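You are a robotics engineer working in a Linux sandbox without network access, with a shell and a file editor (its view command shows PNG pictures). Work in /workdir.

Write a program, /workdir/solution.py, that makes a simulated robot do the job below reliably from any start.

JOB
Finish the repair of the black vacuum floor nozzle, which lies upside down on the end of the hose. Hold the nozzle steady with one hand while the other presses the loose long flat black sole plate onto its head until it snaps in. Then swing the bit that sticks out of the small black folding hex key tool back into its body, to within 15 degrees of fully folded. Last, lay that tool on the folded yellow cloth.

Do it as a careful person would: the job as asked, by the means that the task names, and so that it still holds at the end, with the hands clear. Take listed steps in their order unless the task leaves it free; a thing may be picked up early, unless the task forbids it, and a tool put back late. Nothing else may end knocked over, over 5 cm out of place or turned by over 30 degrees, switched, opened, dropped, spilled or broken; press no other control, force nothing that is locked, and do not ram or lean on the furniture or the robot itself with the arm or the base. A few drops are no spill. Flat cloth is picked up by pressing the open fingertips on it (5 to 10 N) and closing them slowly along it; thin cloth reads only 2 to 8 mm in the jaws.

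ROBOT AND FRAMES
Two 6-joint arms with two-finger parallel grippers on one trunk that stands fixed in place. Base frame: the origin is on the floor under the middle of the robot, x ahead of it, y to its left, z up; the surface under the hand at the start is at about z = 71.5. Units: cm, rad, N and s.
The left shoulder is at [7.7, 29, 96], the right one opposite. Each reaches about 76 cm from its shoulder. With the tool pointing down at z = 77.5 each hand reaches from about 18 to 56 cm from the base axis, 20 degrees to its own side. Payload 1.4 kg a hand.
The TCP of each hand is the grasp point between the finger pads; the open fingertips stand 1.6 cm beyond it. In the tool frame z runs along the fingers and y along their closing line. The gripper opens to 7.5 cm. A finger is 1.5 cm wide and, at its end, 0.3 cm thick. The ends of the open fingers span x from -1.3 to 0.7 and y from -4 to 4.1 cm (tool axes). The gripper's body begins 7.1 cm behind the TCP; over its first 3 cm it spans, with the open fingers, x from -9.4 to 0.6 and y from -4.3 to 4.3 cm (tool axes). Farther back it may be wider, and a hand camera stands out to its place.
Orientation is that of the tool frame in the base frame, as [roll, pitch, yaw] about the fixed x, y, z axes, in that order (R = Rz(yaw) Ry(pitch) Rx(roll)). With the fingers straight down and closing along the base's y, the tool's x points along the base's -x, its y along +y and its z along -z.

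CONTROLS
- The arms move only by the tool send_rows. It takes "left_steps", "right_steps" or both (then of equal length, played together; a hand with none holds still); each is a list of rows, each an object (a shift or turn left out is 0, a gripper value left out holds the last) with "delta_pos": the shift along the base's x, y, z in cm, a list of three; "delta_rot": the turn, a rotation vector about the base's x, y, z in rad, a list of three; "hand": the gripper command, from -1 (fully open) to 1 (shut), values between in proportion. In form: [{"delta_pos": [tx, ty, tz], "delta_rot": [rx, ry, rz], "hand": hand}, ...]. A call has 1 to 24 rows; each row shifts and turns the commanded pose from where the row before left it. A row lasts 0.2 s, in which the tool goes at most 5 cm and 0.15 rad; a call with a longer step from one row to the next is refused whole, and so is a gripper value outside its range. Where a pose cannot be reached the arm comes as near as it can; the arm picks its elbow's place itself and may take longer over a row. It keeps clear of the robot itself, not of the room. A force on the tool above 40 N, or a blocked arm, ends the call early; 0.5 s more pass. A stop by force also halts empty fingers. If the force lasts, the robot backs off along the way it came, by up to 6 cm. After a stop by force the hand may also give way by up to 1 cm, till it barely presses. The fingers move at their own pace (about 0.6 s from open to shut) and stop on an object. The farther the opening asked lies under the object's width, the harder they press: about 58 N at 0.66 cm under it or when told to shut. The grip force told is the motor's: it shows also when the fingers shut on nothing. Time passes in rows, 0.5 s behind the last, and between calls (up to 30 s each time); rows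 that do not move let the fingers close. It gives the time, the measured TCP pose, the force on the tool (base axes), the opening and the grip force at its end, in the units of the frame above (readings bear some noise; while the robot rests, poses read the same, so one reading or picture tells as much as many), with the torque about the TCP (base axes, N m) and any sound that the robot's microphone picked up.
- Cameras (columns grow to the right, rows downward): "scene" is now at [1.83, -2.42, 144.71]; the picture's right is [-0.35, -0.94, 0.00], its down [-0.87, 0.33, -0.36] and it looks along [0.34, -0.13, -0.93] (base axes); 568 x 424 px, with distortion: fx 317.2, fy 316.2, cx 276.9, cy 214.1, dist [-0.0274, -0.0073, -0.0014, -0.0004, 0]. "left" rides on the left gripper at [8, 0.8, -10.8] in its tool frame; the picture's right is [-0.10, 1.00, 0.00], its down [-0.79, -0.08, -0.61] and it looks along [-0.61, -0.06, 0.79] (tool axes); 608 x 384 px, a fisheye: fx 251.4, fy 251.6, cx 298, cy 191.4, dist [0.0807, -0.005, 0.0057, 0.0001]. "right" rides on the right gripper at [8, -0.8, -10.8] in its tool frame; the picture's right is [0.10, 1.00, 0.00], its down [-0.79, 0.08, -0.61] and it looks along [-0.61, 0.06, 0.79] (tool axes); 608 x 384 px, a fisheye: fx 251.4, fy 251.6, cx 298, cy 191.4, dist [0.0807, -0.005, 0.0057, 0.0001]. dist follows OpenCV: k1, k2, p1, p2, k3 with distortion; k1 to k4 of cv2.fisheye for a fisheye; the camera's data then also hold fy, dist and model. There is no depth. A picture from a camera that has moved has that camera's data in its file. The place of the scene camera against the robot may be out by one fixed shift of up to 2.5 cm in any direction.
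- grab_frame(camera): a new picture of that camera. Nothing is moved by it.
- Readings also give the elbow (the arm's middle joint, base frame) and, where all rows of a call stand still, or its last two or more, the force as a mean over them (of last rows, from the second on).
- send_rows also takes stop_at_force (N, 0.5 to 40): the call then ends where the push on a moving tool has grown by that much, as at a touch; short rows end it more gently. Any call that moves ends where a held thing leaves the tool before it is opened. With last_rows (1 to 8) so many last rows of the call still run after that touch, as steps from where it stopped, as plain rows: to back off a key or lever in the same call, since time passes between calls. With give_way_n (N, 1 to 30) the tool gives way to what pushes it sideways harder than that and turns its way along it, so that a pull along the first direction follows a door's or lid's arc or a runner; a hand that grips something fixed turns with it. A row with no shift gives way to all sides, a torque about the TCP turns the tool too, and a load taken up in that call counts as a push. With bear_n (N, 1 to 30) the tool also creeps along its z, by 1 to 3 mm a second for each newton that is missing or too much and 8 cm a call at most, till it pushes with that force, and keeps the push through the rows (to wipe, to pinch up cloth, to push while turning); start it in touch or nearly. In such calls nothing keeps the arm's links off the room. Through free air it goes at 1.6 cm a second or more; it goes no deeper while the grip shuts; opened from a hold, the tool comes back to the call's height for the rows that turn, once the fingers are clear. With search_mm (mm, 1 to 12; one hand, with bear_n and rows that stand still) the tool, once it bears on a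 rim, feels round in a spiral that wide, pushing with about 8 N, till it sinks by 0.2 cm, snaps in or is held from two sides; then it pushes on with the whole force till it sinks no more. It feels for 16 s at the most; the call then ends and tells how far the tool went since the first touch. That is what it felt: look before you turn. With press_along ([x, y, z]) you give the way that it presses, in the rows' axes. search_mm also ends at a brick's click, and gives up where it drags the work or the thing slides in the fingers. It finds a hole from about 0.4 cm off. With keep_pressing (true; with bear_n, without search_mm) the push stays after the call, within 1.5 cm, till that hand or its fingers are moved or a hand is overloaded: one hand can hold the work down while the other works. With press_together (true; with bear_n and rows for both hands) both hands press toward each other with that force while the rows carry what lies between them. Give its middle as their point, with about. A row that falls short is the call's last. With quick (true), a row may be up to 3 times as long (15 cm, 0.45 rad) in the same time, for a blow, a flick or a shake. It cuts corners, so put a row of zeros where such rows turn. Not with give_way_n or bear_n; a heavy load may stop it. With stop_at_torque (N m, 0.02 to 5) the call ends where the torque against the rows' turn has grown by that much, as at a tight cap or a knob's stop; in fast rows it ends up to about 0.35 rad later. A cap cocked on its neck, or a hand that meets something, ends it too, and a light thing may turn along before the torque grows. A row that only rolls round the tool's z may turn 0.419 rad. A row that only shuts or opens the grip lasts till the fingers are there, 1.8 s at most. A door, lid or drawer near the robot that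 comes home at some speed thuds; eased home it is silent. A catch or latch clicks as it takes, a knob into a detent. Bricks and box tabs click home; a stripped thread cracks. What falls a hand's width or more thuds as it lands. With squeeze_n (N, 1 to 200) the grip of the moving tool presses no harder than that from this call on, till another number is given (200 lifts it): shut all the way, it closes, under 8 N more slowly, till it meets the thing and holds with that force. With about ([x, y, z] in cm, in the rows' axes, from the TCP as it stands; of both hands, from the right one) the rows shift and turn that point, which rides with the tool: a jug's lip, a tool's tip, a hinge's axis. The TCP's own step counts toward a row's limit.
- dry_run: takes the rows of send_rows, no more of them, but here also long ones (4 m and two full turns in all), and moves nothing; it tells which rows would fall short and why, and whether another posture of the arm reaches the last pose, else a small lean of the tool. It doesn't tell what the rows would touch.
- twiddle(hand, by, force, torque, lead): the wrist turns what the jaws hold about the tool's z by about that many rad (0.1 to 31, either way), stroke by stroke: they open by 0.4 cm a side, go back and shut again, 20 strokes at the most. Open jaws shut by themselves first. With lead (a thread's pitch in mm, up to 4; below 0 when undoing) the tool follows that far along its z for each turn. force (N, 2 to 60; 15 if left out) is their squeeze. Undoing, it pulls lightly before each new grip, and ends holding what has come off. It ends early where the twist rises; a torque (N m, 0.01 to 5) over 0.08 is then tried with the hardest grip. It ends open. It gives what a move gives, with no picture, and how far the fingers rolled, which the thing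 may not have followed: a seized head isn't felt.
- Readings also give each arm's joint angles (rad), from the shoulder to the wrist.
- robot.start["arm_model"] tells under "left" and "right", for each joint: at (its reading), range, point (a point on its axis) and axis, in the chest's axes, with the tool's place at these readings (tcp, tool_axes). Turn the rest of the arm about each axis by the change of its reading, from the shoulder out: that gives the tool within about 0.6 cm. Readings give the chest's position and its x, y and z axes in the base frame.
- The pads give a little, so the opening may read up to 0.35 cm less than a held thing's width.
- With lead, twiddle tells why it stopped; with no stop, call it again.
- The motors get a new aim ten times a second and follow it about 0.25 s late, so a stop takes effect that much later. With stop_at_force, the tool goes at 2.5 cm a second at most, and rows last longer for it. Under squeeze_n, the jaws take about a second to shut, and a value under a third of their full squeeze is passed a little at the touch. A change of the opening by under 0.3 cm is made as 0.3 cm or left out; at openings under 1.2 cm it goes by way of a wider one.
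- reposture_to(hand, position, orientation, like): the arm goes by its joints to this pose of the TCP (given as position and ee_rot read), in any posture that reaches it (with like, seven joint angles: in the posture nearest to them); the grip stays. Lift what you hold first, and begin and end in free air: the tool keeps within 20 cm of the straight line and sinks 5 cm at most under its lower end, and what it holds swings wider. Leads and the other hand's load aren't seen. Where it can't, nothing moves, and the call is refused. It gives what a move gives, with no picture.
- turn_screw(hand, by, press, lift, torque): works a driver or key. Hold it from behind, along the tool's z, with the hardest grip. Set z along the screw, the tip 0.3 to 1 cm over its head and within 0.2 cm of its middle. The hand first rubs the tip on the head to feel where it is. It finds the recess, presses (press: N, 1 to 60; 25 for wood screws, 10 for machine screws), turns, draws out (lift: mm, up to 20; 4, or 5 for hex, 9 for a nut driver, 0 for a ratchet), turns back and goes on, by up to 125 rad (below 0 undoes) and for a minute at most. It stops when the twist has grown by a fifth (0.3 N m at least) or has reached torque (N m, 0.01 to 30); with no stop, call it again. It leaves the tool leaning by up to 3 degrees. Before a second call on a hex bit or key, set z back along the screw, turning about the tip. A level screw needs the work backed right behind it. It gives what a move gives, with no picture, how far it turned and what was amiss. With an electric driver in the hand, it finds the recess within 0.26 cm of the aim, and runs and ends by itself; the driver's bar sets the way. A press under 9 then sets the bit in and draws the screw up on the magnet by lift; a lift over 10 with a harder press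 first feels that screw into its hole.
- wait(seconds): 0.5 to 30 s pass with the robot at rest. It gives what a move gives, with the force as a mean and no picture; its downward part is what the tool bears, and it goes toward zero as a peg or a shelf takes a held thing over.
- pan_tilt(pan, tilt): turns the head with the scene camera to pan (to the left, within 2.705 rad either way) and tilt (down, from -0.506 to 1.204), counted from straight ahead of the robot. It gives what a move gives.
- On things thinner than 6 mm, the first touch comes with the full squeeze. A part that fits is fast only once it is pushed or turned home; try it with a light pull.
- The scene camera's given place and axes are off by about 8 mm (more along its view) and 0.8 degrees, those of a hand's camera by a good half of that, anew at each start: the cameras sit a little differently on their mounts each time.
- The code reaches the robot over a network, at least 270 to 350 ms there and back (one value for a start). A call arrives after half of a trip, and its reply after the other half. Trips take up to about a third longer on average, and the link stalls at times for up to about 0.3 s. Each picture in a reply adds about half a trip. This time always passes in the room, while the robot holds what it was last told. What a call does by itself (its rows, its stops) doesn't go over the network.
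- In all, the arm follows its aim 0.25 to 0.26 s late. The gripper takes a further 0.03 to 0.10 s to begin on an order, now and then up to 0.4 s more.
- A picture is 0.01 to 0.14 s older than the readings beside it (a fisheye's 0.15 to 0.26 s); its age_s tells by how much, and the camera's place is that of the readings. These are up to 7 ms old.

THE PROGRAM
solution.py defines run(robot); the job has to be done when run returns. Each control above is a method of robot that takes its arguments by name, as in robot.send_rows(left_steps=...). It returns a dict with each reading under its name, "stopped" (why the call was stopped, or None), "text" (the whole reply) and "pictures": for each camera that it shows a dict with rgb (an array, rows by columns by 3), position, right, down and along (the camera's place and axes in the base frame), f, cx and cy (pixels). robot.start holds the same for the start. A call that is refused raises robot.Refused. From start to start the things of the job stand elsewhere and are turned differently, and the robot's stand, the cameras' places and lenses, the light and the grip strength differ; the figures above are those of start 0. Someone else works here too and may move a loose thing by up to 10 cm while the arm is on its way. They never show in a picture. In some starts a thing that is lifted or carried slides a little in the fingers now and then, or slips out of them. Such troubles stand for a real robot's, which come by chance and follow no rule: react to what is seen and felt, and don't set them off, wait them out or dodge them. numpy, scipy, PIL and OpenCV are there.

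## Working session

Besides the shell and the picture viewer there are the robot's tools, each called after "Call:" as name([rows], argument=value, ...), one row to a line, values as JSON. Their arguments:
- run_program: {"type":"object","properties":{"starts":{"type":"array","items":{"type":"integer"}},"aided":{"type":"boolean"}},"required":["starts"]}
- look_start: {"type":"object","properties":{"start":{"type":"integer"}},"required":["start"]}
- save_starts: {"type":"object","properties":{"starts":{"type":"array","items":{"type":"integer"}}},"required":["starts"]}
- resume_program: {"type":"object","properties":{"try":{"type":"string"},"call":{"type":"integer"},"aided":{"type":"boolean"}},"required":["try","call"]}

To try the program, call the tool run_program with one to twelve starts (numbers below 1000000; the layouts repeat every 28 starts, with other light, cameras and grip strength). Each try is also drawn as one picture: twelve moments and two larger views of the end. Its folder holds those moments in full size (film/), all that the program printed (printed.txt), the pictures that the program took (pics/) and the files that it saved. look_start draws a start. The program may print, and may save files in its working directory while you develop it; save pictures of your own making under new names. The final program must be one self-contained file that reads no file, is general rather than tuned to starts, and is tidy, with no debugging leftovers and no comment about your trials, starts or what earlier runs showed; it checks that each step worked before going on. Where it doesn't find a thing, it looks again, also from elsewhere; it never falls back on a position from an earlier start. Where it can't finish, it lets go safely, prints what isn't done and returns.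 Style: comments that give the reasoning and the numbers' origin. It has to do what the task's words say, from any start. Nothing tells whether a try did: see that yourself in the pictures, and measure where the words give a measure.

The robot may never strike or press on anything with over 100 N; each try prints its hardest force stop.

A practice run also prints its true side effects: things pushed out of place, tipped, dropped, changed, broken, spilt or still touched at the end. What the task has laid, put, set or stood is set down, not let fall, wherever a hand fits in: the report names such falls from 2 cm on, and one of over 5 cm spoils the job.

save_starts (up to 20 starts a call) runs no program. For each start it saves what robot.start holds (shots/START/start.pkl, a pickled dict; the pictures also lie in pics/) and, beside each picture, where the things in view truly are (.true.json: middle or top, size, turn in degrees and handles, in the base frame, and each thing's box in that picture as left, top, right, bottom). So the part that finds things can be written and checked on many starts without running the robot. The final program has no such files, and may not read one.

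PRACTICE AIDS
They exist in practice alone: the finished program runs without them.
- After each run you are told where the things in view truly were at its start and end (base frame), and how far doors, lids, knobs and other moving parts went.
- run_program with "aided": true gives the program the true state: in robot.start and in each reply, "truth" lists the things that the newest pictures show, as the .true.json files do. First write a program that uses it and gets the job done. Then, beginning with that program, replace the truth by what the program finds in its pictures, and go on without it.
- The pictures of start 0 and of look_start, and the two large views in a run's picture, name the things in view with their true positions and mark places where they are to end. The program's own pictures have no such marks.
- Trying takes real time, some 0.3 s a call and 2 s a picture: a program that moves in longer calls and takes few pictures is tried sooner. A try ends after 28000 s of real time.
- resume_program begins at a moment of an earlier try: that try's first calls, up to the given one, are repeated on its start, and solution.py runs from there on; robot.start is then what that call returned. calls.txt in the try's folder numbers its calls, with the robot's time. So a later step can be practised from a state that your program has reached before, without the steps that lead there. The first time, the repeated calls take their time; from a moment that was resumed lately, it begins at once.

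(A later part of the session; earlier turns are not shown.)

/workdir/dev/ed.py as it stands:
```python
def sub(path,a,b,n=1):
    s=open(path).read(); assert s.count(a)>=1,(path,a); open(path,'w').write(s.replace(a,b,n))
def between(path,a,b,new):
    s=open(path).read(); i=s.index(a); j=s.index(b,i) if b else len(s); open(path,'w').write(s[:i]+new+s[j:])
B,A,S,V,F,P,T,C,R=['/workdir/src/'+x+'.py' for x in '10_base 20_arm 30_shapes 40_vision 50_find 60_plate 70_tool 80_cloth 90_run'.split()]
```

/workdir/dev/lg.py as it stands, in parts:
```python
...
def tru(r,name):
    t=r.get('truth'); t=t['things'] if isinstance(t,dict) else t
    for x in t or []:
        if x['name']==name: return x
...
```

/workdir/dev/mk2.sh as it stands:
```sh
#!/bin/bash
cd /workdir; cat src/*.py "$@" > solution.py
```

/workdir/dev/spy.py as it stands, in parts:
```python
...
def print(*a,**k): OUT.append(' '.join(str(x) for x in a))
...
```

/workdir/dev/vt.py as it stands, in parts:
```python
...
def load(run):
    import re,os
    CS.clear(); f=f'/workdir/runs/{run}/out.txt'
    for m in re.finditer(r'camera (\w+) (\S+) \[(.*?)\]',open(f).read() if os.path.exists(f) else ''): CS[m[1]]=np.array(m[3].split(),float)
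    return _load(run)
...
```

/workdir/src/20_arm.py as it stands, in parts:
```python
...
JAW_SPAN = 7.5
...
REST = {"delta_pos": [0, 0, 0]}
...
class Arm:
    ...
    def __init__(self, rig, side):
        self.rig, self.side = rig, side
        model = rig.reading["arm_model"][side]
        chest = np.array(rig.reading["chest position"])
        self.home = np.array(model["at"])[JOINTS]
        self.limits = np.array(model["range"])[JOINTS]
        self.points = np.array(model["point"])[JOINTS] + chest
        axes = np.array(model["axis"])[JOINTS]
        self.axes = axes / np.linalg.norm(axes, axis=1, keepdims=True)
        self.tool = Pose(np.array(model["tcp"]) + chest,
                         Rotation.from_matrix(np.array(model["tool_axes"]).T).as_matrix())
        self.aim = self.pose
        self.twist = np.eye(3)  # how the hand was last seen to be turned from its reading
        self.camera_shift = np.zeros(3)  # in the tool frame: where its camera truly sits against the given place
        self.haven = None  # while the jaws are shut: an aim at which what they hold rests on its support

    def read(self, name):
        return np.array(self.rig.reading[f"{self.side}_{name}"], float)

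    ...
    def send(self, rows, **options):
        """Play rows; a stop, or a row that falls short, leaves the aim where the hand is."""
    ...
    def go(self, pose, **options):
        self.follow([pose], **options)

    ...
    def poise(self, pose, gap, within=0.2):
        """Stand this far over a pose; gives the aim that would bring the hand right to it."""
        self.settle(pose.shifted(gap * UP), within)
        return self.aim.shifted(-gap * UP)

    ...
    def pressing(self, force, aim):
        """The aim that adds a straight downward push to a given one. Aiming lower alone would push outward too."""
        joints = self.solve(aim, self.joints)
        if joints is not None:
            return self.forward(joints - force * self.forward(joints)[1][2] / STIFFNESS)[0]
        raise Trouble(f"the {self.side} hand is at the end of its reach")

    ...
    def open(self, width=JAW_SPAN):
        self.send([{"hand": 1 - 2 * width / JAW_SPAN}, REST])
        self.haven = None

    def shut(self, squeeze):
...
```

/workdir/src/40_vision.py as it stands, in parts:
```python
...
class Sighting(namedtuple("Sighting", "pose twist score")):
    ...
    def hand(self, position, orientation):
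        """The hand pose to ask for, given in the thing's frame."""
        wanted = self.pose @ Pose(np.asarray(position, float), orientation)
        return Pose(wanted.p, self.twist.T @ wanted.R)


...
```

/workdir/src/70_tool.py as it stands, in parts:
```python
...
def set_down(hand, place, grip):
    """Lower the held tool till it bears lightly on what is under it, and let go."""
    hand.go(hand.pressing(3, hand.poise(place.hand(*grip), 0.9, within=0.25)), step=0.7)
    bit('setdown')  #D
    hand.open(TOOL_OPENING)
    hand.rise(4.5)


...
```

```bash
cd /workdir; cat > /tmp/c1.py <<'E'
exec(open('/workdir/dev/vt.py').read())
L=load('058_start4017')
print(np.array(L[0][3]['arm_model']['right']['range']))
for i in range(261,277):
    tag,n,k,o=L[i]
    if n!='send_rows': continue
    rows=k['right_steps']
    print(i,tag,len(rows),np.sum([r.get('delta_pos',[0,0,0]) for r in rows],0),np.sum([r.get('delta_rot',[0,0,0]) for r in rows],0).round(3),np.array(o['right_joint angles']),np.array(o['right_ft_torque']))
for i in (271,272,273,274): print(L[i][3]['text'][:700]);print()
E
python3 /tmp/c1.py
```

```text
[[-2.58  3.02]
 [-1.54  2.06]
 [ 0.    0.  ]
 [ 0.03  3.05]
 [-1.54  1.54]
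 [ 0.03  3.11]
 [-2.06  2.06]]
261 travel<carry_tool 20 [ -4.7  -10.84   0.  ] [ 0.1  -0.18 -1.91] [0.24 0.37 0.   2.28 0.08 1.58 0.02] [-0.01  0.01  0.06]
264 settle<poise 3 [ 0.01 -1.08 -2.02] [ 0.01 -0.03 -0.01] [ 0.21  0.38  0.    2.34 -0.04  1.58  0.01] [-0.02  0.11  0.01]
265 settle<poise 2 [-0.33 -0.15 -1.05] [-0.01  0.02  0.01] [ 0.21  0.41  0.    2.33 -0.05  1.57  0.  ] [ 0.06  0.29 -0.04]
266 settle<poise 2 [-0.35 -0.13 -0.46] [-0.01  0.01  0.  ] [ 0.21  0.41  0.    2.33 -0.06  1.57  0.  ] [0.13 0.38 0.01]
267 settle<poise 2 [-0.35 -0.17 -0.33] [-0.01  0.01  0.  ] [ 0.21  0.42  0.    2.33 -0.06  1.57  0.  ] [0.13 0.41 0.  ]
268 settle<poise 2 [-0.35 -0.15 -0.22] [-0.01  0.01 -0.  ] [ 0.21  0.42  0.    2.33 -0.06  1.57  0.  ] [0.11 0.42 0.  ]
269 settle<poise 2 [-0.29 -0.07 -0.1 ] [-0.01  0.01 -0.  ] [ 0.21  0.42  0.    2.33 -0.06  1.57 -0.  ] [ 0.15  0.45 -0.02]
270 settle<poise 2 [-0.12  0.03  0.09] [-0.01  0.01 -0.  ] [ 0.21  0.42  0.    2.33 -0.05  1.57  0.  ] [0.19 0.33 0.03]
271 set_down<lay_tool 4 [-0.89 -0.16 -1.42] [-0.01  0.03  0.  ] [ 0.21  0.44  0.    2.32 -0.06  1.57  0.  ] [0.24 0.73 0.07]
272 open<set_down 2 [0 0 0] [0 0 0] [ 0.21  0.42  0.    2.31 -0.04  1.57  0.  ] [-0.02  0.04  0.  ]
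273 put_back<park 3 [-0.11  0.69 -1.43] [-0.01  0.01 -0.  ] [ 0.21  0.44  0.    2.42 -0.24  1.56  0.  ] [0.54 0.66 0.28]
274 open<put_back 2 [0 0 0] [0 0 0] [ 0.21  0.41  0.    2.41 -0.21  1.56 -0.  ] [0.07 0.18 0.01]
275 put_back<park 3 [-0.16  0.7  -0.89] [-0.03  0.09 -0.  ] [ 0.21  0.41  0.    2.44 -0.28  1.56 -0.  ] [0.15 0.33 0.05]
276 put_back<park 3 [-0.13  0.65 -0.74] [-0.04  0.12 -0.01] [ 0.23  0.45  0.    2.31 -0.07  1.59  0.02] [0.1  0.18 0.16]
t: 419.2
left_position: [28.06, 42.03, 95.88]
left_ee_rot: [3.14, -0.002, -2.794]
left_force: [0.3, -0.1, -0.3]
left_ft_torque: [-0.02, 0.05, -0.02]
left_width: 6.29
left_grasp_force: 0.0
left_joint angles: [-0.475, 0.093, 0.0, 1.813, 1.237, 1.573, -0.127]
left_elbow: [9.9, 32.0, 122.3]
right_position: [39.36, -22.75, 75.84]
right_ee_rot: [-3.14, 0.44, -2.925]
right_force: [-3.0, -1.4, 19.5]
right_ft_torque: [0.24, 0.73, 0.07]
right_width: 4.03
right_grasp_force: 53.9
right_joint angles: [0.215, 0.436, 0.0, 2.321, -0.056, 1.573, 0.0]
right_elbow: [18.79, -27.19, 119.89]
right joints allow a turn about the tool's z of: [2.094, -2.094]
chest position: [-0.02, 0.01, 95.99]
chest axes: [[1.0, 0.

t: 421.8
left_position: [28.06, 42.03, 95.88]
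left_ee_rot: [3.14, -0.002, -2.794]
left_force: [-0.1, -0.2, 0.0]
left_mean force: [0.01, -0.06, 0.03]
left_ft_torque: [0.0, -0.05, -0.01]
left_width: 6.29
left_grasp_force: 0.1
left_joint angles: [-0.475, 0.093, 0.0, 1.813, 1.237, 1.573, -0.127]
left_elbow: [9.9, 32.0, 122.3]
right_position: [39.61, -22.69, 76.53]
right_ee_rot: [3.138, 0.449, -2.929]
right_force: [-0.1, 0.5, 0.7]
right_mean force: [-0.42, -0.26, 0.98]
right_ft_torque: [-0.02, 0.04, 0.0]
right_width: 5.96
right_grasp_force: 0.0
right_joint angles: [0.213, 0.417, 0.0, 2.314, -0.037, 1.567, 0.0]
right_elbow: [18.39, -27.31, 120.11]
right hand out of reach, approached as far as the 

t: 423.5
left_position: [28.06, 42.03, 95.88]
left_ee_rot: [3.14, -0.002, -2.794]
left_force: [-0.5, 0.6, 0.0]
left_ft_torque: [-0.01, 0.02, 0.0]
left_width: 6.29
left_grasp_force: 0.1
left_joint angles: [-0.475, 0.093, 0.0, 1.813, 1.237, 1.573, -0.127]
left_elbow: [9.9, 32.0, 122.3]
right_position: [39.28, -22.58, 75.04]
right_ee_rot: [3.133, 0.524, -2.929]
right_force: [-8.8, -4.5, 31.7]
right_ft_torque: [0.54, 0.66, 0.28]
right_width: 5.92
right_grasp_force: 0.0
right_joint angles: [0.215, 0.44, 0.0, 2.416, -0.237, 1.564, 0.003]
right_elbow: [18.98, -27.2, 119.9]
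right joints allow a turn about the tool's z of: [2.094, -2.094]
chest position: [-0.05, 0.01, 95.99]
chest axes: [[1.0, 0.0, 0

t: 426.3
left_position: [28.06, 42.03, 95.88]
left_ee_rot: [3.14, -0.002, -2.794]
left_force: [-0.7, 0.4, -0.2]
left_mean force: [0.1, -0.12, 0.13]
left_ft_torque: [-0.03, 0.0, -0.02]
left_width: 6.29
left_grasp_force: 0.1
left_joint angles: [-0.475, 0.093, 0.0, 1.813, 1.237, 1.573, -0.127]
left_elbow: [9.9, 32.0, 122.3]
right_position: [39.66, -22.7, 75.99]
right_ee_rot: [3.135, 0.532, -2.931]
right_force: [-1.1, -0.7, 1.9]
right_mean force: [-0.36, -0.66, 2.42]
right_ft_torque: [0.07, 0.18, 0.01]
right_width: 6.96
right_grasp_force: 0.0
right_joint angles: [0.209, 0.408, 0.0, 2.407, -0.208, 1.564, -0.002]
right_elbow: [18.2, -27.39, 120.19]
right hand out of reach, approached as far as the
```

```bash
cd /workdir; cat > /tmp/c2.py <<'E'
exec(open('/workdir/dev/vt.py').read())
R=[]
for d in sorted(glob.glob('/workdir/runs/0[3-9]*')):
    run=d.split('/')[-1]
    try: L=load(run)
    except Exception: continue
    for i,(tag,c,k,o) in enumerate(L):
        if tag.startswith('set_down') and c=='send_rows' and 'truth' in o:
            p=L[i-1][3]; t0,t1=tru(p,'folding hex key tool'),tru(o,'folding hex key tool')
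            if 'right_force' in p and t0 and t1: R.append((tag[9:13],p['right_force'][2],t0['centre'][2],o['right_force'][2],t1['centre'][2],run))
for r in sorted(R,key=lambda r:(r[0],r[2])): print(r[:5],end=' ')
E
python3 /tmp/c2.py
```

```text
('fold', 1.4, 72.9, 6.6, 72.9) ('fold', 6.5, 72.9, 12.9, 72.9) ('fold', -1.8, 73.1, 1.0, 72.7) ('fold', -0.1, 73.1, 4.5, 72.7) ('fold', 0.9, 73.1, 5.7, 72.7) ('fold', 0.0, 73.3, 4.6, 72.7) ('fold', -2.3, 73.3, -0.1, 73.1) ('fold', -0.2, 73.3, 3.9, 72.7) ('fold', 0.1, 73.3, 2.6, 72.6) ('fold', -0.6, 73.3, 3.7, 72.6) ('fold', -1.3, 73.3, 3.0, 72.6) ('fold', 0.7, 73.3, 3.8, 72.7) ('fold', -0.7, 73.3, 4.9, 72.6) ('fold', -0.8, 73.4, 4.8, 72.7) ('fold', -1.3, 73.4, 3.9, 72.7) ('fold', 0.2, 73.4, 3.6, 72.7) ('fold', 1.3, 73.4, 4.9, 72.7) ('fold', -0.7, 73.4, 3.5, 72.7) ('fold', 1.5, 73.4, 4.2, 72.7) ('fold', -0.3, 73.4, 4.4, 72.8) ('fold', -3.0, 73.5, -1.2, 73.0) ('fold', 0.1, 73.5, 3.6, 72.7) ('fold', -1.1, 73.5, 2.0, 72.7) ('fold', -0.4, 73.5, 4.2, 72.7) ('fold', 0.4, 73.5, 4.0, 72.8) ('fold', -0.9, 73.5, 3.0, 72.7) ('fold', -0.5, 73.6, 1.7, 72.6) ('fold', -0.2, 73.6, 4.2, 72.8) ('fold', 0.3, 73.6, 4.1, 72.8) ('fold', -0.4, 73.7, 3.0, 72.8) ('fold', 0.5, 73.8, 4.8, 72.8) ('lay_', 9.2, 74.1, 19.5, 73.9) ('lay_', 7.6, 74.2, 13.5, 73.9) ('lay_', 1.9, 74.4, 10.3, 74.1) ('lay_', 3.3, 74.4, 12.2, 74.1) ('lay_', 2.8, 74.6, 7.8, 74.1) ('lay_', 2.0, 74.7, 7.2, 74.2) ('lay_', 3.1, 74.7, 10.6, 74.1) ('lay_', 1.3, 74.7, 5.7, 74.2) ('lay_', -1.0, 74.8, 5.2, 74.5) ('lay_', 0.9, 74.8, 6.2, 74.3) ('lay_', 0.3, 74.8, 5.5, 74.2) ('lay_', -3.4, 74.8, 4.4, 74.5) ('lay_', 2.1, 74.8, 7.7, 74.2) ('lay_', -0.2, 74.8, 4.2, 74.4) ('lay_', 0.8, 74.9, 5.1, 74.3) ('lay_', 0.5, 74.9, 4.6, 74.3) ('lay_', -0.9, 74.9, 4.4, 74.4) ('lay_', 0.2, 74.9, 4.5, 74.2) ('lay_',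 1.6, 75.0, 4.5, 74.3) ('lay_', -0.9, 75.0, 3.6, 74.6) ('lay_', 1.5, 75.0, 5.3, 74.3) ('lay_', -0.3, 75.0, 4.7, 74.4) ('lay_', 0.9, 75.0, 5.0, 74.3) ('lay_', 1.1, 75.0, 4.1, 74.5) ('lay_', 0.0, 75.0, 4.8, 74.3) ('lay_', 0.0, 75.0, 5.9, 74.3) ('lay_', 0.4, 75.1, 5.2, 74.3) ('lay_', 0.9, 75.1, 4.4, 74.4) ('lay_', -0.1, 75.1, 5.5, 74.3) ('lay_', 0.6, 75.1, 3.5, 74.2) ('lay_', 0.5, 75.1, 5.0, 74.3) ('lay_', 0.9, 75.1, 4.4, 74.4) ('lay_', 0.9, 75.1, 4.9, 74.5) ('lay_', -1.0, 75.2, 3.7, 74.5) ('lay_', 0.7, 75.2, 4.4, 74.4) ('lay_', -0.5, 75.2, 2.3, 74.5) ('lay_', 0.7, 75.3, 3.8, 74.4) ('lay_', -0.4, 75.3, 2.4, 74.6) ('lay_', 0.6, 75.3, 4.2, 74.5) ('lay_', 0.5, 75.5, 2.7, 74.6) ('lay_', 0.3, 75.5, 2.7, 74.5) ('lay_', -1.5, 75.5, 2.5, 74.5) ('lay_', 0.6, 75.6, 3.5, 74.6) ('lay_', -0.5, 75.6, 2.8, 74.6) ('lay_', 1.2, 75.6, 1.9, 74.5) ('lay_', 0.4, 75.6, 2.7, 74.6) ('lay_', 1.0, 75.9, 1.7, 74.6) ('lay_', 0.1, 75.9, 1.1, 74.7) ('lay_', -0.2, 75.9, 3.1, 74.8) 
```

```bash
cd /workdir; python3 - <<'E'
exec(open('dev/ed.py').read())
sub(T,'''    hand.go(hand.pressing(3, hand.poise(place.hand(*grip), 0.9, within=0.25)), step=0.7)
''','''    touching = hand.poise(place.hand(*grip), 0.9, within=0.25)
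    if hand.read("force")[2] < 5:  # else it bears already, as friction alone reads 3 at most here
        hand.go(hand.pressing(3, touching), step=0.7)
''',1)
sub(A,'''        self.send([{"hand": 1 - 2 * width / JAW_SPAN}, REST])
        self.haven = None
''','''        self.haven = None
        self.send([{"hand": 1 - 2 * width / JAW_SPAN}, REST])
''',1)
E
dev/mk2.sh dev/spy.py; cat dev/sum.py
```

```text
"""short summary of dev runs"""
import sys,glob,re
for d in sorted(glob.glob(f'/workdir/runs/{sys.argv[1]}_*')):
    try: t=open(d+'/out.txt').read()
    except Exception: continue
    print(d[14:],'reseat',t.count('reseat'),'press',t.count('   press'),'bear',t.count('   bear'),'drags',t.count('drag '),'grasps',t.count('felt'),'cam',re.findall(r'camera \w+ (\S+)',t),'tip',[m.split()[2] for m in re.findall(r'   tip \[(.*?)\]',t)],'flat',re.findall(r'flat TRUE bit (\S+)',t),'high',t.count(' high '))
```

Call:
run_program(starts=[4010,5001,5004,5007,5012,5016,5019,5023,5026,10], aided=true)

```text
start 4010: the program ran to its end; ended at 468 s after 310 calls; force stops 1, the hardest at 40 N; side effects: none; picture: runs/060_start4010/film.png
truly, at the start (base frame, cm): vacuum floor nozzle middle [48.8, -1.5, 73.5], turned 105.0 degrees; nozzle head middle [57.2, 2.9, 72.8], turned to 0.0 degrees (shut -14.0, open 14.0); fold-out cross-head bit middle [51.7, -20.1, 72.5], turned to 178.0 degrees (shut 0.0, open 180.0); folding hex key tool middle [56.8, -18.8, 72.6], turned 106.0 degrees; folded cleaning cloth middle [43.1, -27.6, 72.5], turned -135.0 degrees; vacuum hose handle middle [34.3, -13.0, 73.4], turned 105.0 degrees; steel parts dish middle [47.7, -44.2, 72.3], turned -131.0 degrees; near nozzle wheel middle [49.9, 3.4, 74.4], turned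 to 0.0 degrees (shut 0.0, open 360.0); far nozzle wheel middle [54.9, -4.0, 74.4], turned to 0.0 degrees (shut 0.0, open 360.0)
truly, at the end (base frame, cm): vacuum floor nozzle middle [48.6, -1.0, 73.5], turned 105.0 degrees; nozzle head middle [57.1, 3.4, 72.8], turned to -0.0 degrees (shut -14.0, open 14.0); folding hex key tool middle [42.7, -27.5, 74.6], turned -87.0 degrees; folded cleaning cloth middle [42.9, -27.7, 72.5], turned -135.0 degrees; six millimetre hex key middle [40.7, -28.3, 74.6], turned to 3.8 degrees (shut 0.0, open 180.0); five millimetre hex key middle [40.6, -27.4, 74.6], turned to 4.6 degrees (shut 0.0, open 180.0); four millimetre hex key middle [40.6, -26.7, 74.5], turned to 6.7 degrees (shut 0.0, open 180.0); steel parts dish middle [47.7, -44.2, 72.3], turned -131.0 degrees; vacuum hose handle middle [34.3, -12.6, 73.4], turned 106.0 degrees; plastic chip middle [33.0, -4.8, 71.6], turned -165.0 degrees
truly, parts that move: nozzle head turns from -14 (shut) to 14 (open) degrees: 0 at the start, 0 to 0 on the way, -0 at the end; fold-out cross-head bit turns from 0 (shut) to 180 (open) degrees: 178 at the start, 12.6 to 178.6 on the way, 12.8 at the end; near nozzle wheel turns from 0 (shut) to 360 (open) degrees: 0 at the start, 0 to 0 on the way, 0 at the end; far nozzle wheel turns from 0 (shut) to 360 (open) degrees: 0 at the start, 0 to 0 on the way, 0 at the end; two millimetre hex key turns from 0 (shut) to 180 (open) degrees: 0 at the start, 0 to 4.1 on the way, 4.1 at the end; fan speed knob turns from 0 (shut) to 100 (open) degrees: 0 at the start, 0 to 0 on the way, 0 at the end; three millimetre hex key turns from 0 (shut) to 180 (open) degrees: 0 at the start, 0 to 2.5 on the way, 2.5 at the end; six millimetre hex key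 turns from 0 (shut) to 180 (open) degrees: 0 at the start, 0 to 3.8 on the way, 3.8 at the end
folding the bit: stopped in row 3 (right hand): the held thing left the tool; the commanded pose is now the measured one
laying the tool on the cloth: the hex key tool has slid in the fingers
Done: the sole plate is snapped in, and the folded tool lies on the cloth.

start 5001: the program ran to its end; ended at 639 s after 404 calls; force stops 0; side effects: none; picture: runs/060_start5001/film.png
truly, at the start (base frame, cm): vacuum floor nozzle middle [48.8, -1.5, 73.5], turned 105.0 degrees; nozzle head middle [57.2, 2.9, 72.8], turned to 0.0 degrees (shut -14.0, open 14.0); folding hex key tool middle [55.8, -21.0, 72.6], turned 67.0 degrees; folded cleaning cloth middle [43.1, -27.6, 72.5], turned -135.0 degrees; vacuum hose handle middle [34.3, -13.0, 73.4], turned 105.0 degrees; near nozzle wheel middle [49.9, 3.4, 74.4], turned to 0.0 degrees (shut 0.0, open 360.0); far nozzle wheel middle [54.9, -4.0, 74.4], turned to 0.0 degrees (shut 0.0, open 360.0); steel parts dish middle [47.7, -44.2, 72.3], turned -131.0 degrees
truly, at the end (base frame, cm): vacuum floor nozzle middle [48.8, -1.3, 73.5], turned 105.0 degrees; nozzle head middle [57.2, 3.1, 72.8], turned to -0.0 degrees (shut -14.0, open 14.0); folding hex key tool middle [39.6, -29.8, 74.6], turned -95.0 degrees; folded cleaning cloth middle [40.1, -30.1, 72.5], turned -132.0 degrees; six millimetre hex key middle [37.5, -30.3, 74.7], turned to 0.2 degrees (shut 0.0, open 180.0); five millimetre hex key middle [37.5, -29.4, 74.7], turned to 0.2 degrees (shut 0.0, open 180.0); four millimetre hex key middle [37.6, -28.7, 74.7], turned to 0.2 degrees (shut 0.0, open 180.0); steel parts dish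 middle [47.7, -44.2, 72.3], turned -131.0 degrees; vacuum hose handle middle [34.4, -12.9, 73.4], turned 105.0 degrees; plastic chip middle [33.0, -4.8, 71.6], turned -165.0 degrees
truly, parts that move: nozzle head turns from -14 (shut) to 14 (open) degrees: 0 at the start, -0.3 to 0.1 on the way, -0 at the end; near nozzle wheel turns from 0 (shut) to 360 (open) degrees: 0 at the start, 0 to 0 on the way, -0 at the end; far nozzle wheel turns from 0 (shut) to 360 (open) degrees: 0 at the start, 0 to 0 on the way, -0 at the end; fold-out cross-head bit turns from 0 (shut) to 180 (open) degrees: 178 at the start, 12.8 to 180 on the way, 12.9 at the end; three millimetre hex key turns from 0 (shut) to 180 (open) degrees: 0 at the start, 0 to 0.2 on the way, 0.2 at the end; five millimetre hex key turns from 0 (shut) to 180 (open) degrees: 0 at the start, 0 to 0.2 on the way, 0.2 at the end; two millimetre hex key turns from 0 (shut) to 180 (open) degrees: 0 at the start, 0 to 0.2 on the way, 0.2 at the end; six millimetre hex key turns from 0 (shut) to 180 (open) degrees: 0 at the start, 0 to 0.2 on the way, 0.2 at the end
snapping the sole plate in: stopped in row 3 (left hand): the held thing left the tool; the commanded pose is now the measured one
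folding the bit: the hex key tool has slid in the fingers
folding the bit: the hex key tool has slid in the fingers
Done: the sole plate is snapped in, and the folded tool lies on the cloth.

start 5004: the program ran to its end; ended at 326 s after 216 calls; force stops 0; side effects: none; picture: runs/060_start5004/film.png
truly, at the start (base frame, cm): vacuum floor nozzle middle [45.2, 2.1, 73.5], turned 105.0 degrees; nozzle head middle [53.7, 6.5, 72.8], turned to 0.0 degrees (shut -14.0, open 14.0); folding hex key tool middle [59.5, -13.7, 72.6], turned -148.0 degrees; folded cleaning cloth middle [39.6, -24.0, 72.5], turned -135.0 degrees; near nozzle wheel middle [46.4, 6.9, 74.4], turned to 0.0 degrees (shut 0.0, open 360.0); vacuum hose handle middle [30.8, -9.4, 73.4], turned 105.0 degrees; far nozzle wheel middle [51.4, -0.5, 74.4], turned to 0.0 degrees (shut 0.0, open 360.0); plastic chip middle [15.2, -22.7, 71.6], turned -165.0 degrees; steel parts dish middle [44.2, -40.7, 72.3], turned -131.0 degrees; nozzle sole plate middle [63.0, 14.9, 72.0], turned -135.0 degrees; black hand vacuum plug middle [71.1, -28.6, 73.4], turned 110.0 degrees
truly, at the end (base frame, cm): vacuum floor nozzle middle [45.2, 2.2, 73.5], turned 105.0 degrees; nozzle head middle [53.7, 6.6, 72.8], turned to -0.0 degrees (shut -14.0, open 14.0); fold-out cross-head bit middle [36.7, -24.2, 74.3], turned to 13.0 degrees (shut 0.0, open 180.0); folding hex key tool middle [38.1, -24.0, 74.6], turned 106.0 degrees; folded cleaning cloth middle [39.6, -23.7, 72.5], turned -135.0 degrees; two millimetre hex key middle [36.3, -25.5, 74.7], turned to 0.1 degrees (shut 0.0, open 180.0); three millimetre hex key middle [35.8, -23.7, 74.7], turned to 0.1 degrees (shut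 0.0, open 180.0); steel parts dish middle [44.2, -40.7, 72.3], turned -131.0 degrees; five millimetre hex key middle [40.2, -23.7, 74.7], turned to 0.1 degrees (shut 0.0, open 180.0); six millimetre hex key middle [40.0, -22.8, 74.7], turned to 0.1 degrees (shut 0.0, open 180.0); plastic chip middle [15.2, -22.7, 71.6], turned -165.0 degrees; vacuum hose handle middle [30.8, -9.3, 73.4], turned 105.0 degrees
truly, parts that move: nozzle head turns from -14 (shut) to 14 (open) degrees: 0 at the start, -0.1 to 0 on the way, -0 at the end; near nozzle wheel turns from 0 (shut) to 360 (open) degrees: 0 at the start, 0 to 0 on the way, 0 at the end; far nozzle wheel turns from 0 (shut) to 360 (open) degrees: 0 at the start, 0 to 0 on the way, 0 at the end; fold-out cross-head bit turns from 0 (shut) to 180 (open) degrees: 178 at the start, 12.9 to 180 on the way, 13 at the end; six millimetre hex key turns from 0 (shut) to 180 (open) degrees: 0 at the start, 0 to 0.1 on the way, 0.1 at the end; five millimetre hex key turns from 0 (shut) to 180 (open) degrees: 0 at the start, 0 to 0.1 on the way, 0.1 at the end; four millimetre hex key turns from 0 (shut) to 180 (open) degrees: 0 at the start, 0 to 0.1 on the way, 0.1 at the end; three millimetre hex key turns from 0 (shut) to 180 (open) degrees: 0 at the start, 0 to 0.1 on the way, 0.1 at the end
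Done: the sole plate is snapped in, and the folded tool lies on the cloth.

start 5007: the program ran to its end; ended at 1430 s after 868 calls; force stops 0; side effects: none; picture: runs/060_start5007/film.png
truly, at the start (base frame, cm): vacuum floor nozzle middle [45.2, -5.0, 73.5], turned 105.0 degrees; nozzle head middle [53.7, -0.6, 72.8], turned to 0.0 degrees (shut -14.0, open 14.0); folding hex key tool middle [59.2, -18.7, 72.6], turned -56.0 degrees; folded cleaning cloth middle [39.6, -31.1, 72.5], turned -135.0 degrees; near nozzle wheel middle [46.4, -0.2, 74.4], turned to 0.0 degrees (shut 0.0, open 360.0); vacuum hose handle middle [30.8, -16.5, 73.4], turned 105.0 degrees; far nozzle wheel middle [51.4, -7.5, 74.4], turned to 0.0 degrees (shut 0.0, open 360.0); plastic chip middle [15.2, -29.7, 71.6], turned -165.0 degrees; steel parts dish middle [44.2, -47.7, 72.3], turned -131.0 degrees; nozzle sole plate middle [63.0, 7.8, 72.0], turned -135.0 degrees
truly, at the end (base frame, cm): vacuum floor nozzle middle [43.9, -2.7, 73.5], turned 109.0 degrees; nozzle head middle [52.0, 2.3, 72.8], turned to -0.0 degrees (shut -14.0, open 14.0); folding hex key tool middle [59.2, -18.7, 72.6], turned -56.0 degrees; folded cleaning cloth middle [39.6, -31.1, 72.5], turned -135.0 degrees; steel parts dish middle [44.2, -47.7, 72.3], turned -131.0 degrees; vacuum hose handle middle [30.2, -15.1, 73.4], turned 109.0 degrees; plastic chip middle [29.4, -8.3, 71.6], turned -165.0 degrees
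truly, parts that move: nozzle head turns from -14 (shut) to 14 (open) degrees: 0 at the start, -3.4 to 14 on the way, -0 at the end; near nozzle wheel turns from 0 (shut) to 360 (open) degrees: 0 at the start, -1.3 to 22.1 on the way, 4.5 at the end; far nozzle wheel turns from 0 (shut) to 360 (open) degrees: 0 at the start, 0 to 0.2 on the way, 0.2 at the end; fold-out cross-head bit turns from 0 (shut) to 180 (open) degrees: 178 at the start, 178 to 178 on the way, 178 at the end; six millimetre hex key turns from 0 (shut) to 180 (open) degrees: 0 at the start, 0 to 0 on the way, 0 at the end; four millimetre hex key turns from 0 (shut) to 180 (open) degrees: 0 at the start, 0 to 0 on the way, 0 at the end; five millimetre hex key turns from 0 (shut) to 180 (open) degrees: 0 at the start, 0 to 0 on the way, 0 at the end; three millimetre hex key turns from 0 (shut) to 180 (open) degrees: 0 at the start, 0 to 0 on the way, 0 at the end
snapping the sole plate in: stopped in row 3 (left hand): the held thing left the tool; the commanded pose is now the measured one
snapping the sole plate in: stopped in row 2 (left hand): the held thing left the tool; the commanded pose is now the measured one
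snapping the sole plate in: left hand out of reach, approached as far as the arm can: row 1 (row 1: the arm can't take that pose from this posture; short by 0.0 cm and 0.052 rad)
snapping the sole plate in: stopped in row 2 (left hand): the held thing left the tool; the commanded pose is now the measured one
snapping the sole plate in: the sole plate does not show on the head
snapping the sole plate in: the nozzle is no longer where the left hand saw it
snapping the sole plate in: the nozzle is no longer where the left hand saw it
snapping the sole plate in: the nozzle is no longer where the left hand saw it
snapping the sole plate in: the nozzle is no longer where the left hand saw it
snapping the sole plate in: the nozzle is no longer where the left hand saw it
Not done: snapping the sole plate in, folding the bit, laying the tool on the cloth.

start 5012: the program ran to its end; ended at 441 s after 291 calls; force stops 0; side effects: none; picture: runs/060_start5012/film.png
truly, at the start (base frame, cm): vacuum floor nozzle middle [35.5, -1.5, 73.5], turned 150.0 degrees; nozzle head middle [38.4, 7.6, 72.8], turned to 0.0 degrees (shut -14.0, open 14.0); fold-out cross-head bit middle [53.7, -2.4, 72.5], turned to 178.0 degrees (shut 0.0, open 180.0); folding hex key tool middle [55.8, -7.2, 72.6], turned 26.0 degrees; folded cleaning cloth middle [50.0, -24.0, 72.5], turned -90.0 degrees; near nozzle wheel middle [32.9, 2.7, 74.4], turned to 0.0 degrees (shut 0.0, open 360.0); vacuum hose handle middle [33.4, -19.9, 73.4], turned 150.0 degrees; far nozzle wheel middle [41.7, 1.0, 74.4], turned to 0.0 degrees (shut 0.0, open 360.0); nozzle sole plate middle [39.0, 20.1, 72.0], turned -90.0 degrees; hand vacuum switch middle [58.9, 25.0, 86.4], turned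 to -11.0 degrees (shut -11.0, open 11.0); hand vacuum dust cup middle [50.4, 25.8, 76.8], turned -95.0 degrees; fan speed knob middle [53.0, 39.4, 97.5], turned to 0.0 degrees (shut 0.0, open 100.0); clear-handled screwdriver middle [46.8, 31.1, 72.0], turned -99.0 degrees; silver hand vacuum middle [66.7, 24.3, 79.7], turned -95.0 degrees; fan front grille middle [54.5, 45.2, 87.0], turned -91.0 degrees; fan rotor middle [58.7, 45.2, 87.0], turned to -0.0 degrees (shut 0.0, open 360.0)
truly, at the end (base frame, cm): vacuum floor nozzle middle [35.0, -1.1, 73.5], turned 152.0 degrees; nozzle head middle [37.6, 8.1, 72.8], turned to -0.0 degrees (shut -14.0, open 14.0); fold-out cross-head bit middle [48.2, -23.7, 74.3], turned to 12.8 degrees (shut 0.0, open 180.0); folding hex key tool middle [49.6, -23.6, 74.6], turned 101.0 degrees; folded cleaning cloth middle [49.9, -24.0, 72.5], turned -90.0 degrees; fan speed knob middle [53.0, 39.4, 97.5], turned to 0.0 degrees (shut 0.0, open 100.0); fan front grille middle [54.5, 45.2, 87.0], turned -91.0 degrees; black dusting brush attachment middle [43.2, 49.9, 73.4], turned -86.0 degrees; clear-handled screwdriver middle [46.8, 31.1, 72.0], turned -99.0 degrees; black-handled paint brush middle [46.0, 43.7, 72.1], turned -89.0 degrees; vacuum hose handle middle [33.2, -19.5, 73.4], turned 151.0 degrees; fan rotor middle [58.7, 45.2, 87.0], turned to -0.0 degrees (shut 0.0, open 360.0); hand vacuum dust cup middle [50.4, 25.8, 76.8], turned -95.0 degrees; yellow desk fan middle [60.2, 45.1, 86.2], turned -91.0 degrees; plastic chip middle [26.7, -15.1, 71.6], turned -120.0 degrees; hand vacuum switch middle [58.9, 25.0, 86.4], turned to -11.0 degrees (shut -11.0, open 11.0)
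truly, parts that move: nozzle head turns from -14 (shut) to 14 (open) degrees: 0 at the start, -3.3 to 0 on the way, -0 at the end; fold-out cross-head bit turns from 0 (shut) to 180 (open) degrees: 178 at the start, 12.7 to 179.2 on the way, 12.8 at the end; near nozzle wheel turns from 0 (shut) to 360 (open) degrees: 0 at the start, 0 to 0 on the way, -0 at the end; far nozzle wheel turns from 0 (shut) to 360 (open) degrees: 0 at the start, 0 to 0 on the way, -0 at the end; hand vacuum switch turns from -11 (shut) to 11 (open) degrees: -11 at the start, -11 to -11 on the way, -11 at the end; fan speed knob turns from 0 (shut) to 100 (open) degrees: 0 at the start, 0 to 0 on the way, 0 at the end; fan rotor turns from 0 (shut) to 360 (open) degrees: -0 at the start, -0 to -0 on the way, -0 at the end; dust cup release button slides from 0 (shut) to 3 (open) mm: -0 at the start, -0 to -0 on the way, -0 at the end
Done: the sole plate is snapped in, and the folded tool lies on the cloth.

start 5016: the program ran to its end; ended at 376 s after 245 calls; force stops 1, the hardest at 40 N; side effects: none; picture: runs/060_start5016/film.png
truly, at the start (base frame, cm): vacuum floor nozzle middle [45.2, 2.1, 73.5], turned 105.0 degrees; nozzle head middle [53.7, 6.5, 72.8], turned to 0.0 degrees (shut -14.0, open 14.0); fold-out cross-head bit middle [49.9, -14.4, 72.5], turned to 178.0 degrees (shut 0.0, open 180.0); folding hex key tool middle [54.3, -17.4, 72.6], turned 58.0 degrees; folded cleaning cloth middle [39.6, -24.0, 72.5], turned -135.0 degrees; vacuum hose handle middle [30.8, -9.4, 73.4], turned 105.0 degrees; two millimetre hex key middle [52.0, -17.0, 72.6], turned to 0.0 degrees (shut 0.0, open 180.0); far nozzle wheel middle [51.4, -0.5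, 74.4], turned to 0.0 degrees (shut 0.0, open 360.0); near nozzle wheel middle [46.4, 6.9, 74.4], turned to 0.0 degrees (shut 0.0, open 360.0); steel parts dish middle [44.2, -40.7, 72.3], turned -131.0 degrees
truly, at the end (base frame, cm): vacuum floor nozzle middle [45.1, 2.4, 73.5], turned 105.0 degrees; nozzle head middle [53.6, 6.8, 72.8], turned to -0.0 degrees (shut -14.0, open 14.0); folding hex key tool middle [38.2, -23.5, 74.6], turned -71.0 degrees; folded cleaning cloth middle [39.4, -23.4, 72.5], turned -135.0 degrees; six millimetre hex key middle [36.4, -24.8, 74.7], turned to 0.2 degrees (shut 0.0, open 180.0); steel parts dish middle [44.2, -40.7, 72.3], turned -131.0 degrees; five millimetre hex key middle [36.1, -23.9, 74.7], turned to 0.2 degrees (shut 0.0, open 180.0); four millimetre hex key middle [35.9, -23.3, 74.7], turned to 0.2 degrees (shut 0.0, open 180.0); vacuum hose handle middle [30.7, -9.2, 73.4], turned 106.0 degrees; near nozzle wheel middle [46.3, 7.2, 74.4], turned to 0.0 degrees (shut 0.0, open 360.0)
truly, parts that move: nozzle head turns from -14 (shut) to 14 (open) degrees: 0 at the start, -0.1 to 0.1 on the way, -0 at the end; fold-out cross-head bit turns from 0 (shut) to 180 (open) degrees: 178 at the start, 12.7 to 180 on the way, 12.8 at the end; two millimetre hex key turns from 0 (shut) to 180 (open) degrees: 0 at the start, 0 to 0.2 on the way, 0.2 at the end; far nozzle wheel turns from 0 (shut) to 360 (open) degrees: 0 at the start, 0 to 0 on the way, 0 at the end; near nozzle wheel turns from 0 (shut) to 360 (open) degrees: 0 at the start, 0 to 0 on the way, 0 at the end; three millimetre hex key turns from 0 (shut) to 180 (open) degrees: 0 at the start, 0 to 0.2 on the way, 0.2 at the end; six millimetre hex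 key turns from 0 (shut) to 180 (open) degrees: 0 at the start, 0 to 0.2 on the way, 0.2 at the end; five millimetre hex key turns from 0 (shut) to 180 (open) degrees: 0 at the start, 0 to 0.2 on the way, 0.2 at the end
folding the bit: stopped in row 1 (right hand): the force on the tool passed its limit at 40 N (the readings are from after the stop); the commanded pose is now the measured one
Done: the sole plate is snapped in, and the folded tool lies on the cloth.

start 5019: the program ran to its end; ended at 729 s after 486 calls; force stops 0; side effects: none; picture: runs/060_start5019/film.png
truly, at the start (base frame, cm): vacuum floor nozzle middle [45.2, 2.1, 73.5], turned 105.0 degrees; nozzle head middle [53.7, 6.5, 72.8], turned to 0.0 degrees (shut -14.0, open 14.0); folding hex key tool middle [54.7, -12.9, 72.6], turned -51.0 degrees; folded cleaning cloth middle [39.6, -24.0, 72.5], turned -135.0 degrees; vacuum hose handle middle [30.8, -9.4, 73.4], turned 105.0 degrees; near nozzle wheel middle [46.4, 6.9, 74.4], turned to 0.0 degrees (shut 0.0, open 360.0); far nozzle wheel middle [51.4, -0.5, 74.4], turned to 0.0 degrees (shut 0.0, open 360.0); six millimetre hex key middle [53.4, -14.7, 72.7], turned to 0.0 degrees (shut 0.0, open 180.0); steel parts dish middle [44.2, -40.7, 72.3], turned -131.0 degrees; nozzle sole plate middle [63.0, 14.9, 72.0], turned -135.0 degrees
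truly, at the end (base frame, cm): vacuum floor nozzle middle [45.3, 2.3, 73.5], turned 103.0 degrees; nozzle head middle [53.9, 6.4, 72.8], turned to -0.0 degrees (shut -14.0, open 14.0); fold-out cross-head bit middle [37.8, -24.0, 74.3], turned to 12.7 degrees (shut 0.0, open 180.0); folding hex key tool middle [39.2, -24.0, 74.6], turned 99.0 degrees; folded cleaning cloth middle [39.6, -23.7, 72.5], turned -135.0 degrees; two millimetre hex key middle [37.3, -25.2, 74.7], turned to 0.1 degrees (shut 0.0, open 180.0); steel parts dish middle [44.2, -40.7, 72.3], turned -131.0 degrees; three millimetre hex key middle [37.0, -23.4, 74.7], turned to 0.1 degrees (shut 0.0, open 180.0); five millimetre hex key middle [41.4, -24.0, 74.7], turned to 0.1 degrees (shut 0.0, open 180.0); six millimetre hex key middle [41.2, -23.1, 74.7], turned to 0.1 degrees (shut 0.0, open 180.0); vacuum hose handle middle [30.8, -9.0, 73.4], turned 105.0 degrees
truly, parts that move: nozzle head turns from -14 (shut) to 14 (open) degrees: 0 at the start, -0.1 to 1.7 on the way, -0 at the end; near nozzle wheel turns from 0 (shut) to 360 (open) degrees: 0 at the start, 0 to 0 on the way, 0 at the end; far nozzle wheel turns from 0 (shut) to 360 (open) degrees: 0 at the start, 0 to 0 on the way, 0 at the end; six millimetre hex key turns from 0 (shut) to 180 (open) degrees: 0 at the start, 0 to 0.1 on the way, 0.1 at the end; fold-out cross-head bit turns from 0 (shut) to 180 (open) degrees: 178 at the start, 12.6 to 180 on the way, 12.7 at the end; five millimetre hex key turns from 0 (shut) to 180 (open) degrees: 0 at the start, 0 to 0.1 on the way, 0.1 at the end; hand vacuum switch turns from -11 (shut) to 11 (open) degrees: -11 at the start, -11 to -11 on the way, -11 at the end; four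 millimetre hex key turns from 0 (shut) to 180 (open) degrees: 0 at the start, 0 to 0.1 on the way, 0.1 at the end
snapping the sole plate in: stopped in row 2 (left hand): the held thing left the tool; the commanded pose is now the measured one
snapping the sole plate in: stopped in row 2 (left hand): the held thing left the tool; the commanded pose is now the measured one
snapping the sole plate in: stopped in row 2 (left hand): the held thing left the tool; the commanded pose is now the measured one
Done: the sole plate is snapped in, and the folded tool lies on the cloth.

start 5023: the program ran to its end; ended at 323 s after 201 calls; force stops 0; side effects: none; picture: runs/060_start5023/film.png
truly, at the start (base frame, cm): vacuum floor nozzle middle [41.7, -1.5, 73.5], turned 105.0 degrees; nozzle head middle [50.2, 2.9, 72.8], turned to 0.0 degrees (shut -14.0, open 14.0); fold-out cross-head bit middle [58.8, -12.8, 72.5], turned to 178.0 degrees (shut 0.0, open 180.0); folding hex key tool middle [54.7, -16.0, 72.6], turned -50.0 degrees; folded cleaning cloth middle [36.1, -27.6, 72.5], turned -135.0 degrees; vacuum hose handle middle [27.3, -13.0, 73.4], turned 105.0 degrees; far nozzle wheel middle [47.9, -4.0, 74.4], turned to 0.0 degrees (shut 0.0, open 360.0); near nozzle wheel middle [42.9, 3.4, 74.4], turned to 0.0 degrees (shut 0.0, open 360.0); steel parts dish middle [40.7, -44.2, 72.3], turned -131.0 degrees
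truly, at the end (base frame, cm): vacuum floor nozzle middle [41.6, -1.2, 73.5], turned 105.0 degrees; nozzle head middle [50.1, 3.2, 72.8], turned to -0.0 degrees (shut -14.0, open 14.0); fold-out cross-head bit middle [34.2, -27.5, 74.3], turned to 12.7 degrees (shut 0.0, open 180.0); folding hex key tool middle [35.6, -27.6, 74.6], turned 95.0 degrees; folded cleaning cloth middle [36.1, -27.6, 72.5], turned -135.0 degrees; two millimetre hex key middle [33.5, -28.6, 74.7], turned to 0.1 degrees (shut 0.0, open 180.0); three millimetre hex key middle [33.4, -26.8, 74.7], turned to 0.1 degrees (shut 0.0, open 180.0); steel parts dish middle [40.7, -44.2, 72.3], turned -131.0 degrees; five millimetre hex key middle [37.7, -27.7, 74.7], turned to 0.1 degrees (shut 0.0, open 180.0); six millimetre hex key middle [37.6, -26.8, 74.7], turned to 0.1 degrees (shut 0.0, open 180.0); vacuum hose handle middle [27.2, -12.8, 73.4], turned 106.0 degrees
truly, parts that move: nozzle head turns from -14 (shut) to 14 (open) degrees: 0 at the start, 0 to 0 on the way, -0 at the end; fold-out cross-head bit turns from 0 (shut) to 180 (open) degrees: 178 at the start, 12.6 to 180 on the way, 12.7 at the end; far nozzle wheel turns from 0 (shut) to 360 (open) degrees: 0 at the start, 0 to 0 on the way, 0 at the end; near nozzle wheel turns from 0 (shut) to 360 (open) degrees: 0 at the start, 0 to 0 on the way, 0 at the end; six millimetre hex key turns from 0 (shut) to 180 (open) degrees: 0 at the start, 0 to 0.1 on the way, 0.1 at the end; five millimetre hex key turns from 0 (shut) to 180 (open) degrees: 0 at the start, 0 to 0.1 on the way, 0.1 at the end; four millimetre hex key turns from 0 (shut) to 180 (open) degrees: 0 at the start, 0 to 0.1 on the way, 0.1 at the end; three millimetre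 hex key turns from 0 (shut) to 180 (open) degrees: 0 at the start, 0 to 0.1 on the way, 0.1 at the end
Done: the sole plate is snapped in, and the folded tool lies on the cloth.

start 5026: the program ran to its end; ended at 364 s after 231 calls; force stops 0; side effects: none; picture: runs/060_start5026/film.png
truly, at the start (base frame, cm): vacuum floor nozzle middle [45.2, 2.1, 73.5], turned 105.0 degrees; nozzle head middle [53.7, 6.5, 72.8], turned to 0.0 degrees (shut -14.0, open 14.0); folding hex key tool middle [59.4, -14.7, 72.6], turned -130.0 degrees; folded cleaning cloth middle [39.6, -24.0, 72.5], turned -135.0 degrees; near nozzle wheel middle [46.4, 6.9, 74.4], turned to 0.0 degrees (shut 0.0, open 360.0); vacuum hose handle middle [30.8, -9.4, 73.4], turned 105.0 degrees; far nozzle wheel middle [51.4, -0.5, 74.4], turned to 0.0 degrees (shut 0.0, open 360.0); plastic chip middle [15.2, -22.7, 71.6], turned -165.0 degrees; six millimetre hex key middle [57.4, -13.8, 72.7], turned to 0.0 degrees (shut 0.0, open 180.0); five millimetre hex key middle [58.0, -13.1, 72.7], turned to 0.0 degrees (shut 0.0, open 180.0); steel parts dish middle [44.2, -40.7, 72.3], turned -131.0 degrees; nozzle sole plate middle [63.0, 14.9, 72.0], turned -135.0 degrees; hand vacuum dust cup middle [75.1, 10.9, 76.8], turned -140.0 degrees; black hand vacuum plug middle [71.1, -28.6, 73.4], turned 110.0 degrees; clear-handled screwdriver middle [76.3, 17.2, 72.0], turned -144.0 degrees
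truly, at the end (base frame, cm): vacuum floor nozzle middle [45.1, 2.5, 73.5], turned 106.0 degrees; nozzle head middle [53.5, 6.9, 72.8], turned to 0.0 degrees (shut -14.0, open 14.0); fold-out cross-head bit middle [37.3, -24.2, 74.5], turned to 8.1 degrees (shut 0.0, open 180.0); folding hex key tool middle [38.7, -24.1, 74.6], turned 103.0 degrees; folded cleaning cloth middle [39.6, -24.1, 72.5], turned -135.0 degrees; two millimetre hex key middle [36.8, -25.5, 74.7], turned to 1.4 degrees (shut 0.0, open 180.0); steel parts dish middle [44.2, -40.7, 72.3], turned -131.0 degrees; three millimetre hex key middle [36.4, -23.7, 74.7], turned to 1.4 degrees (shut 0.0, open 180.0); five millimetre hex key middle [40.8, -23.9, 74.6], turned to 2.5 degrees (shut 0.0, open 180.0); six millimetre hex key middle [40.6, -23.1, 74.6], turned to 2.1 degrees (shut 0.0, open 180.0); vacuum hose handle middle [30.8, -9.2, 73.4], turned 106.0 degrees; near nozzle wheel middle [46.2, 7.3, 74.4], turned to 0.0 degrees (shut 0.0, open 360.0)
truly, parts that move: nozzle head turns from -14 (shut) to 14 (open) degrees: 0 at the start, 0 to 0.1 on the way, 0 at the end; near nozzle wheel turns from 0 (shut) to 360 (open) degrees: 0 at the start, 0 to 0 on the way, 0 at the end; far nozzle wheel turns from 0 (shut) to 360 (open) degrees: 0 at the start, 0 to 0 on the way, 0 at the end; six millimetre hex key turns from 0 (shut) to 180 (open) degrees: 0 at the start, 0 to 2.1 on the way, 2.1 at the end; five millimetre hex key turns from 0 (shut) to 180 (open) degrees: 0 at the start, 0 to 2.5 on the way, 2.5 at the end; fold-out cross-head bit turns from 0 (shut) to 180 (open) degrees: 178 at the start, 8 to 180 on the way, 8.1 at the end; four millimetre hex key turns from 0 (shut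) to 180 (open) degrees: 0 at the start, 0 to 3.3 on the way, 3.3 at the end; two millimetre hex key turns from 0 (shut) to 180 (open) degrees: 0 at the start, 0 to 1.4 on the way, 1.4 at the end
laying the tool on the cloth: stopped in row 5 (right hand): the held thing left the tool; the commanded pose is now the measured one
Done: the sole plate is snapped in, and the folded tool lies on the cloth.

start 10: the program ran to its end; ended at 891 s after 508 calls; force stops 0; side effects: none; picture: runs/060_start10/film.png
truly, at the start (base frame, cm): vacuum floor nozzle middle [45.2, 2.1, 73.5], turned 105.0 degrees; nozzle head middle [53.7, 6.5, 72.8], turned to 0.0 degrees (shut -14.0, open 14.0); fold-out cross-head bit middle [59.4, -19.1, 72.5], turned to 178.0 degrees (shut 0.0, open 180.0); folding hex key tool middle [58.9, -13.8, 72.6], turned -172.0 degrees; folded cleaning cloth middle [39.6, -24.0, 72.5], turned -135.0 degrees; vacuum hose handle middle [30.8, -9.4, 73.4], turned 105.0 degrees; near nozzle wheel middle [46.4, 6.9, 74.4], turned to 0.0 degrees (shut 0.0, open 360.0); plastic chip middle [15.2, -22.7, 71.6], turned -165.0 degrees; steel parts dish middle [44.2, -40.7, 72.3], turned -131.0 degrees; far nozzle wheel middle [51.4, -0.5, 74.4], turned to 0.0 degrees (shut 0.0, open 360.0); nozzle sole plate middle [63.0, 14.9, 72.0], turned -135.0 degrees
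truly, at the end (base frame, cm): vacuum floor nozzle middle [44.8, 3.2, 73.5], turned 106.0 degrees; nozzle head middle [53.2, 7.8, 72.8], turned to -0.0 degrees (shut -14.0, open 14.0); fold-out cross-head bit middle [59.4, -19.1, 72.5], turned to 178.0 degrees (shut 0.0, open 180.0); folding hex key tool middle [58.9, -13.8, 72.6], turned -172.0 degrees; folded cleaning cloth middle [39.6, -24.0, 72.5], turned -135.0 degrees; steel parts dish middle [44.2, -40.7, 72.3], turned -131.0 degrees; plastic chip middle [15.2, -22.7, 71.6], turned -165.0 degrees; vacuum hose handle middle [30.7, -8.6, 73.4], turned 107.0 degrees; near nozzle wheel middle [45.9, 8.1, 74.4], turned to 0.0 degrees (shut 0.0, open 360.0)
truly, parts that move: nozzle head turns from -14 (shut) to 14 (open) degrees: 0 at the start, -0.1 to 1.2 on the way, -0 at the end; fold-out cross-head bit turns from 0 (shut) to 180 (open) degrees: 178 at the start, 178 to 178 on the way, 178 at the end; near nozzle wheel turns from 0 (shut) to 360 (open) degrees: 0 at the start, 0 to 0 on the way, 0 at the end; far nozzle wheel turns from 0 (shut) to 360 (open) degrees: 0 at the start, 0 to 0 on the way, 0 at the end; six millimetre hex key turns from 0 (shut) to 180 (open) degrees: 0 at the start, 0 to 0 on the way, 0 at the end; five millimetre hex key turns from 0 (shut) to 180 (open) degrees: 0 at the start, 0 to 0 on the way, 0 at the end; four millimetre hex key turns from 0 (shut) to 180 (open) degrees: 0 at the start, 0 to 0 on the way, 0 at the end; two millimetre hex key turns from 0 (shut) to 180 (open) degrees: 0 at the start, 0 to 0 on the way, 0 at the end
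snapping the sole plate in: left hand out of reach, approached as far as the arm can: row 1 (row 1: the arm can't take that pose from this posture; short by 0.0 cm and 0.052 rad)
snapping the sole plate in: the left hand cannot reach [ 27. -15.  86.]
snapping the sole plate in: left hand out of reach, approached as far as the arm can: row 1 (row 1: the arm can't take that pose from this posture; short by 0.0 cm and 0.052 rad)
snapping the sole plate in: the left hand cannot reach [ 28. -14.  86.]
snapping the sole plate in: the left hand cannot reach [ 27. -14.  85.]
snapping the sole plate in: the left hand cannot reach [ 27. -14.  86.]
snapping the sole plate in: the left hand cannot reach [ 28. -14.  86.]
snapping the sole plate in: the left hand is held 0.8 cm off its goal
snapping the sole plate in: the left hand cannot reach [ 35. -12.  85.]
snapping the sole plate in: the left hand cannot reach [ 29. -15.  85.]
Not done: snapping the sole plate in, folding the bit, laying the tool on the cloth.
```

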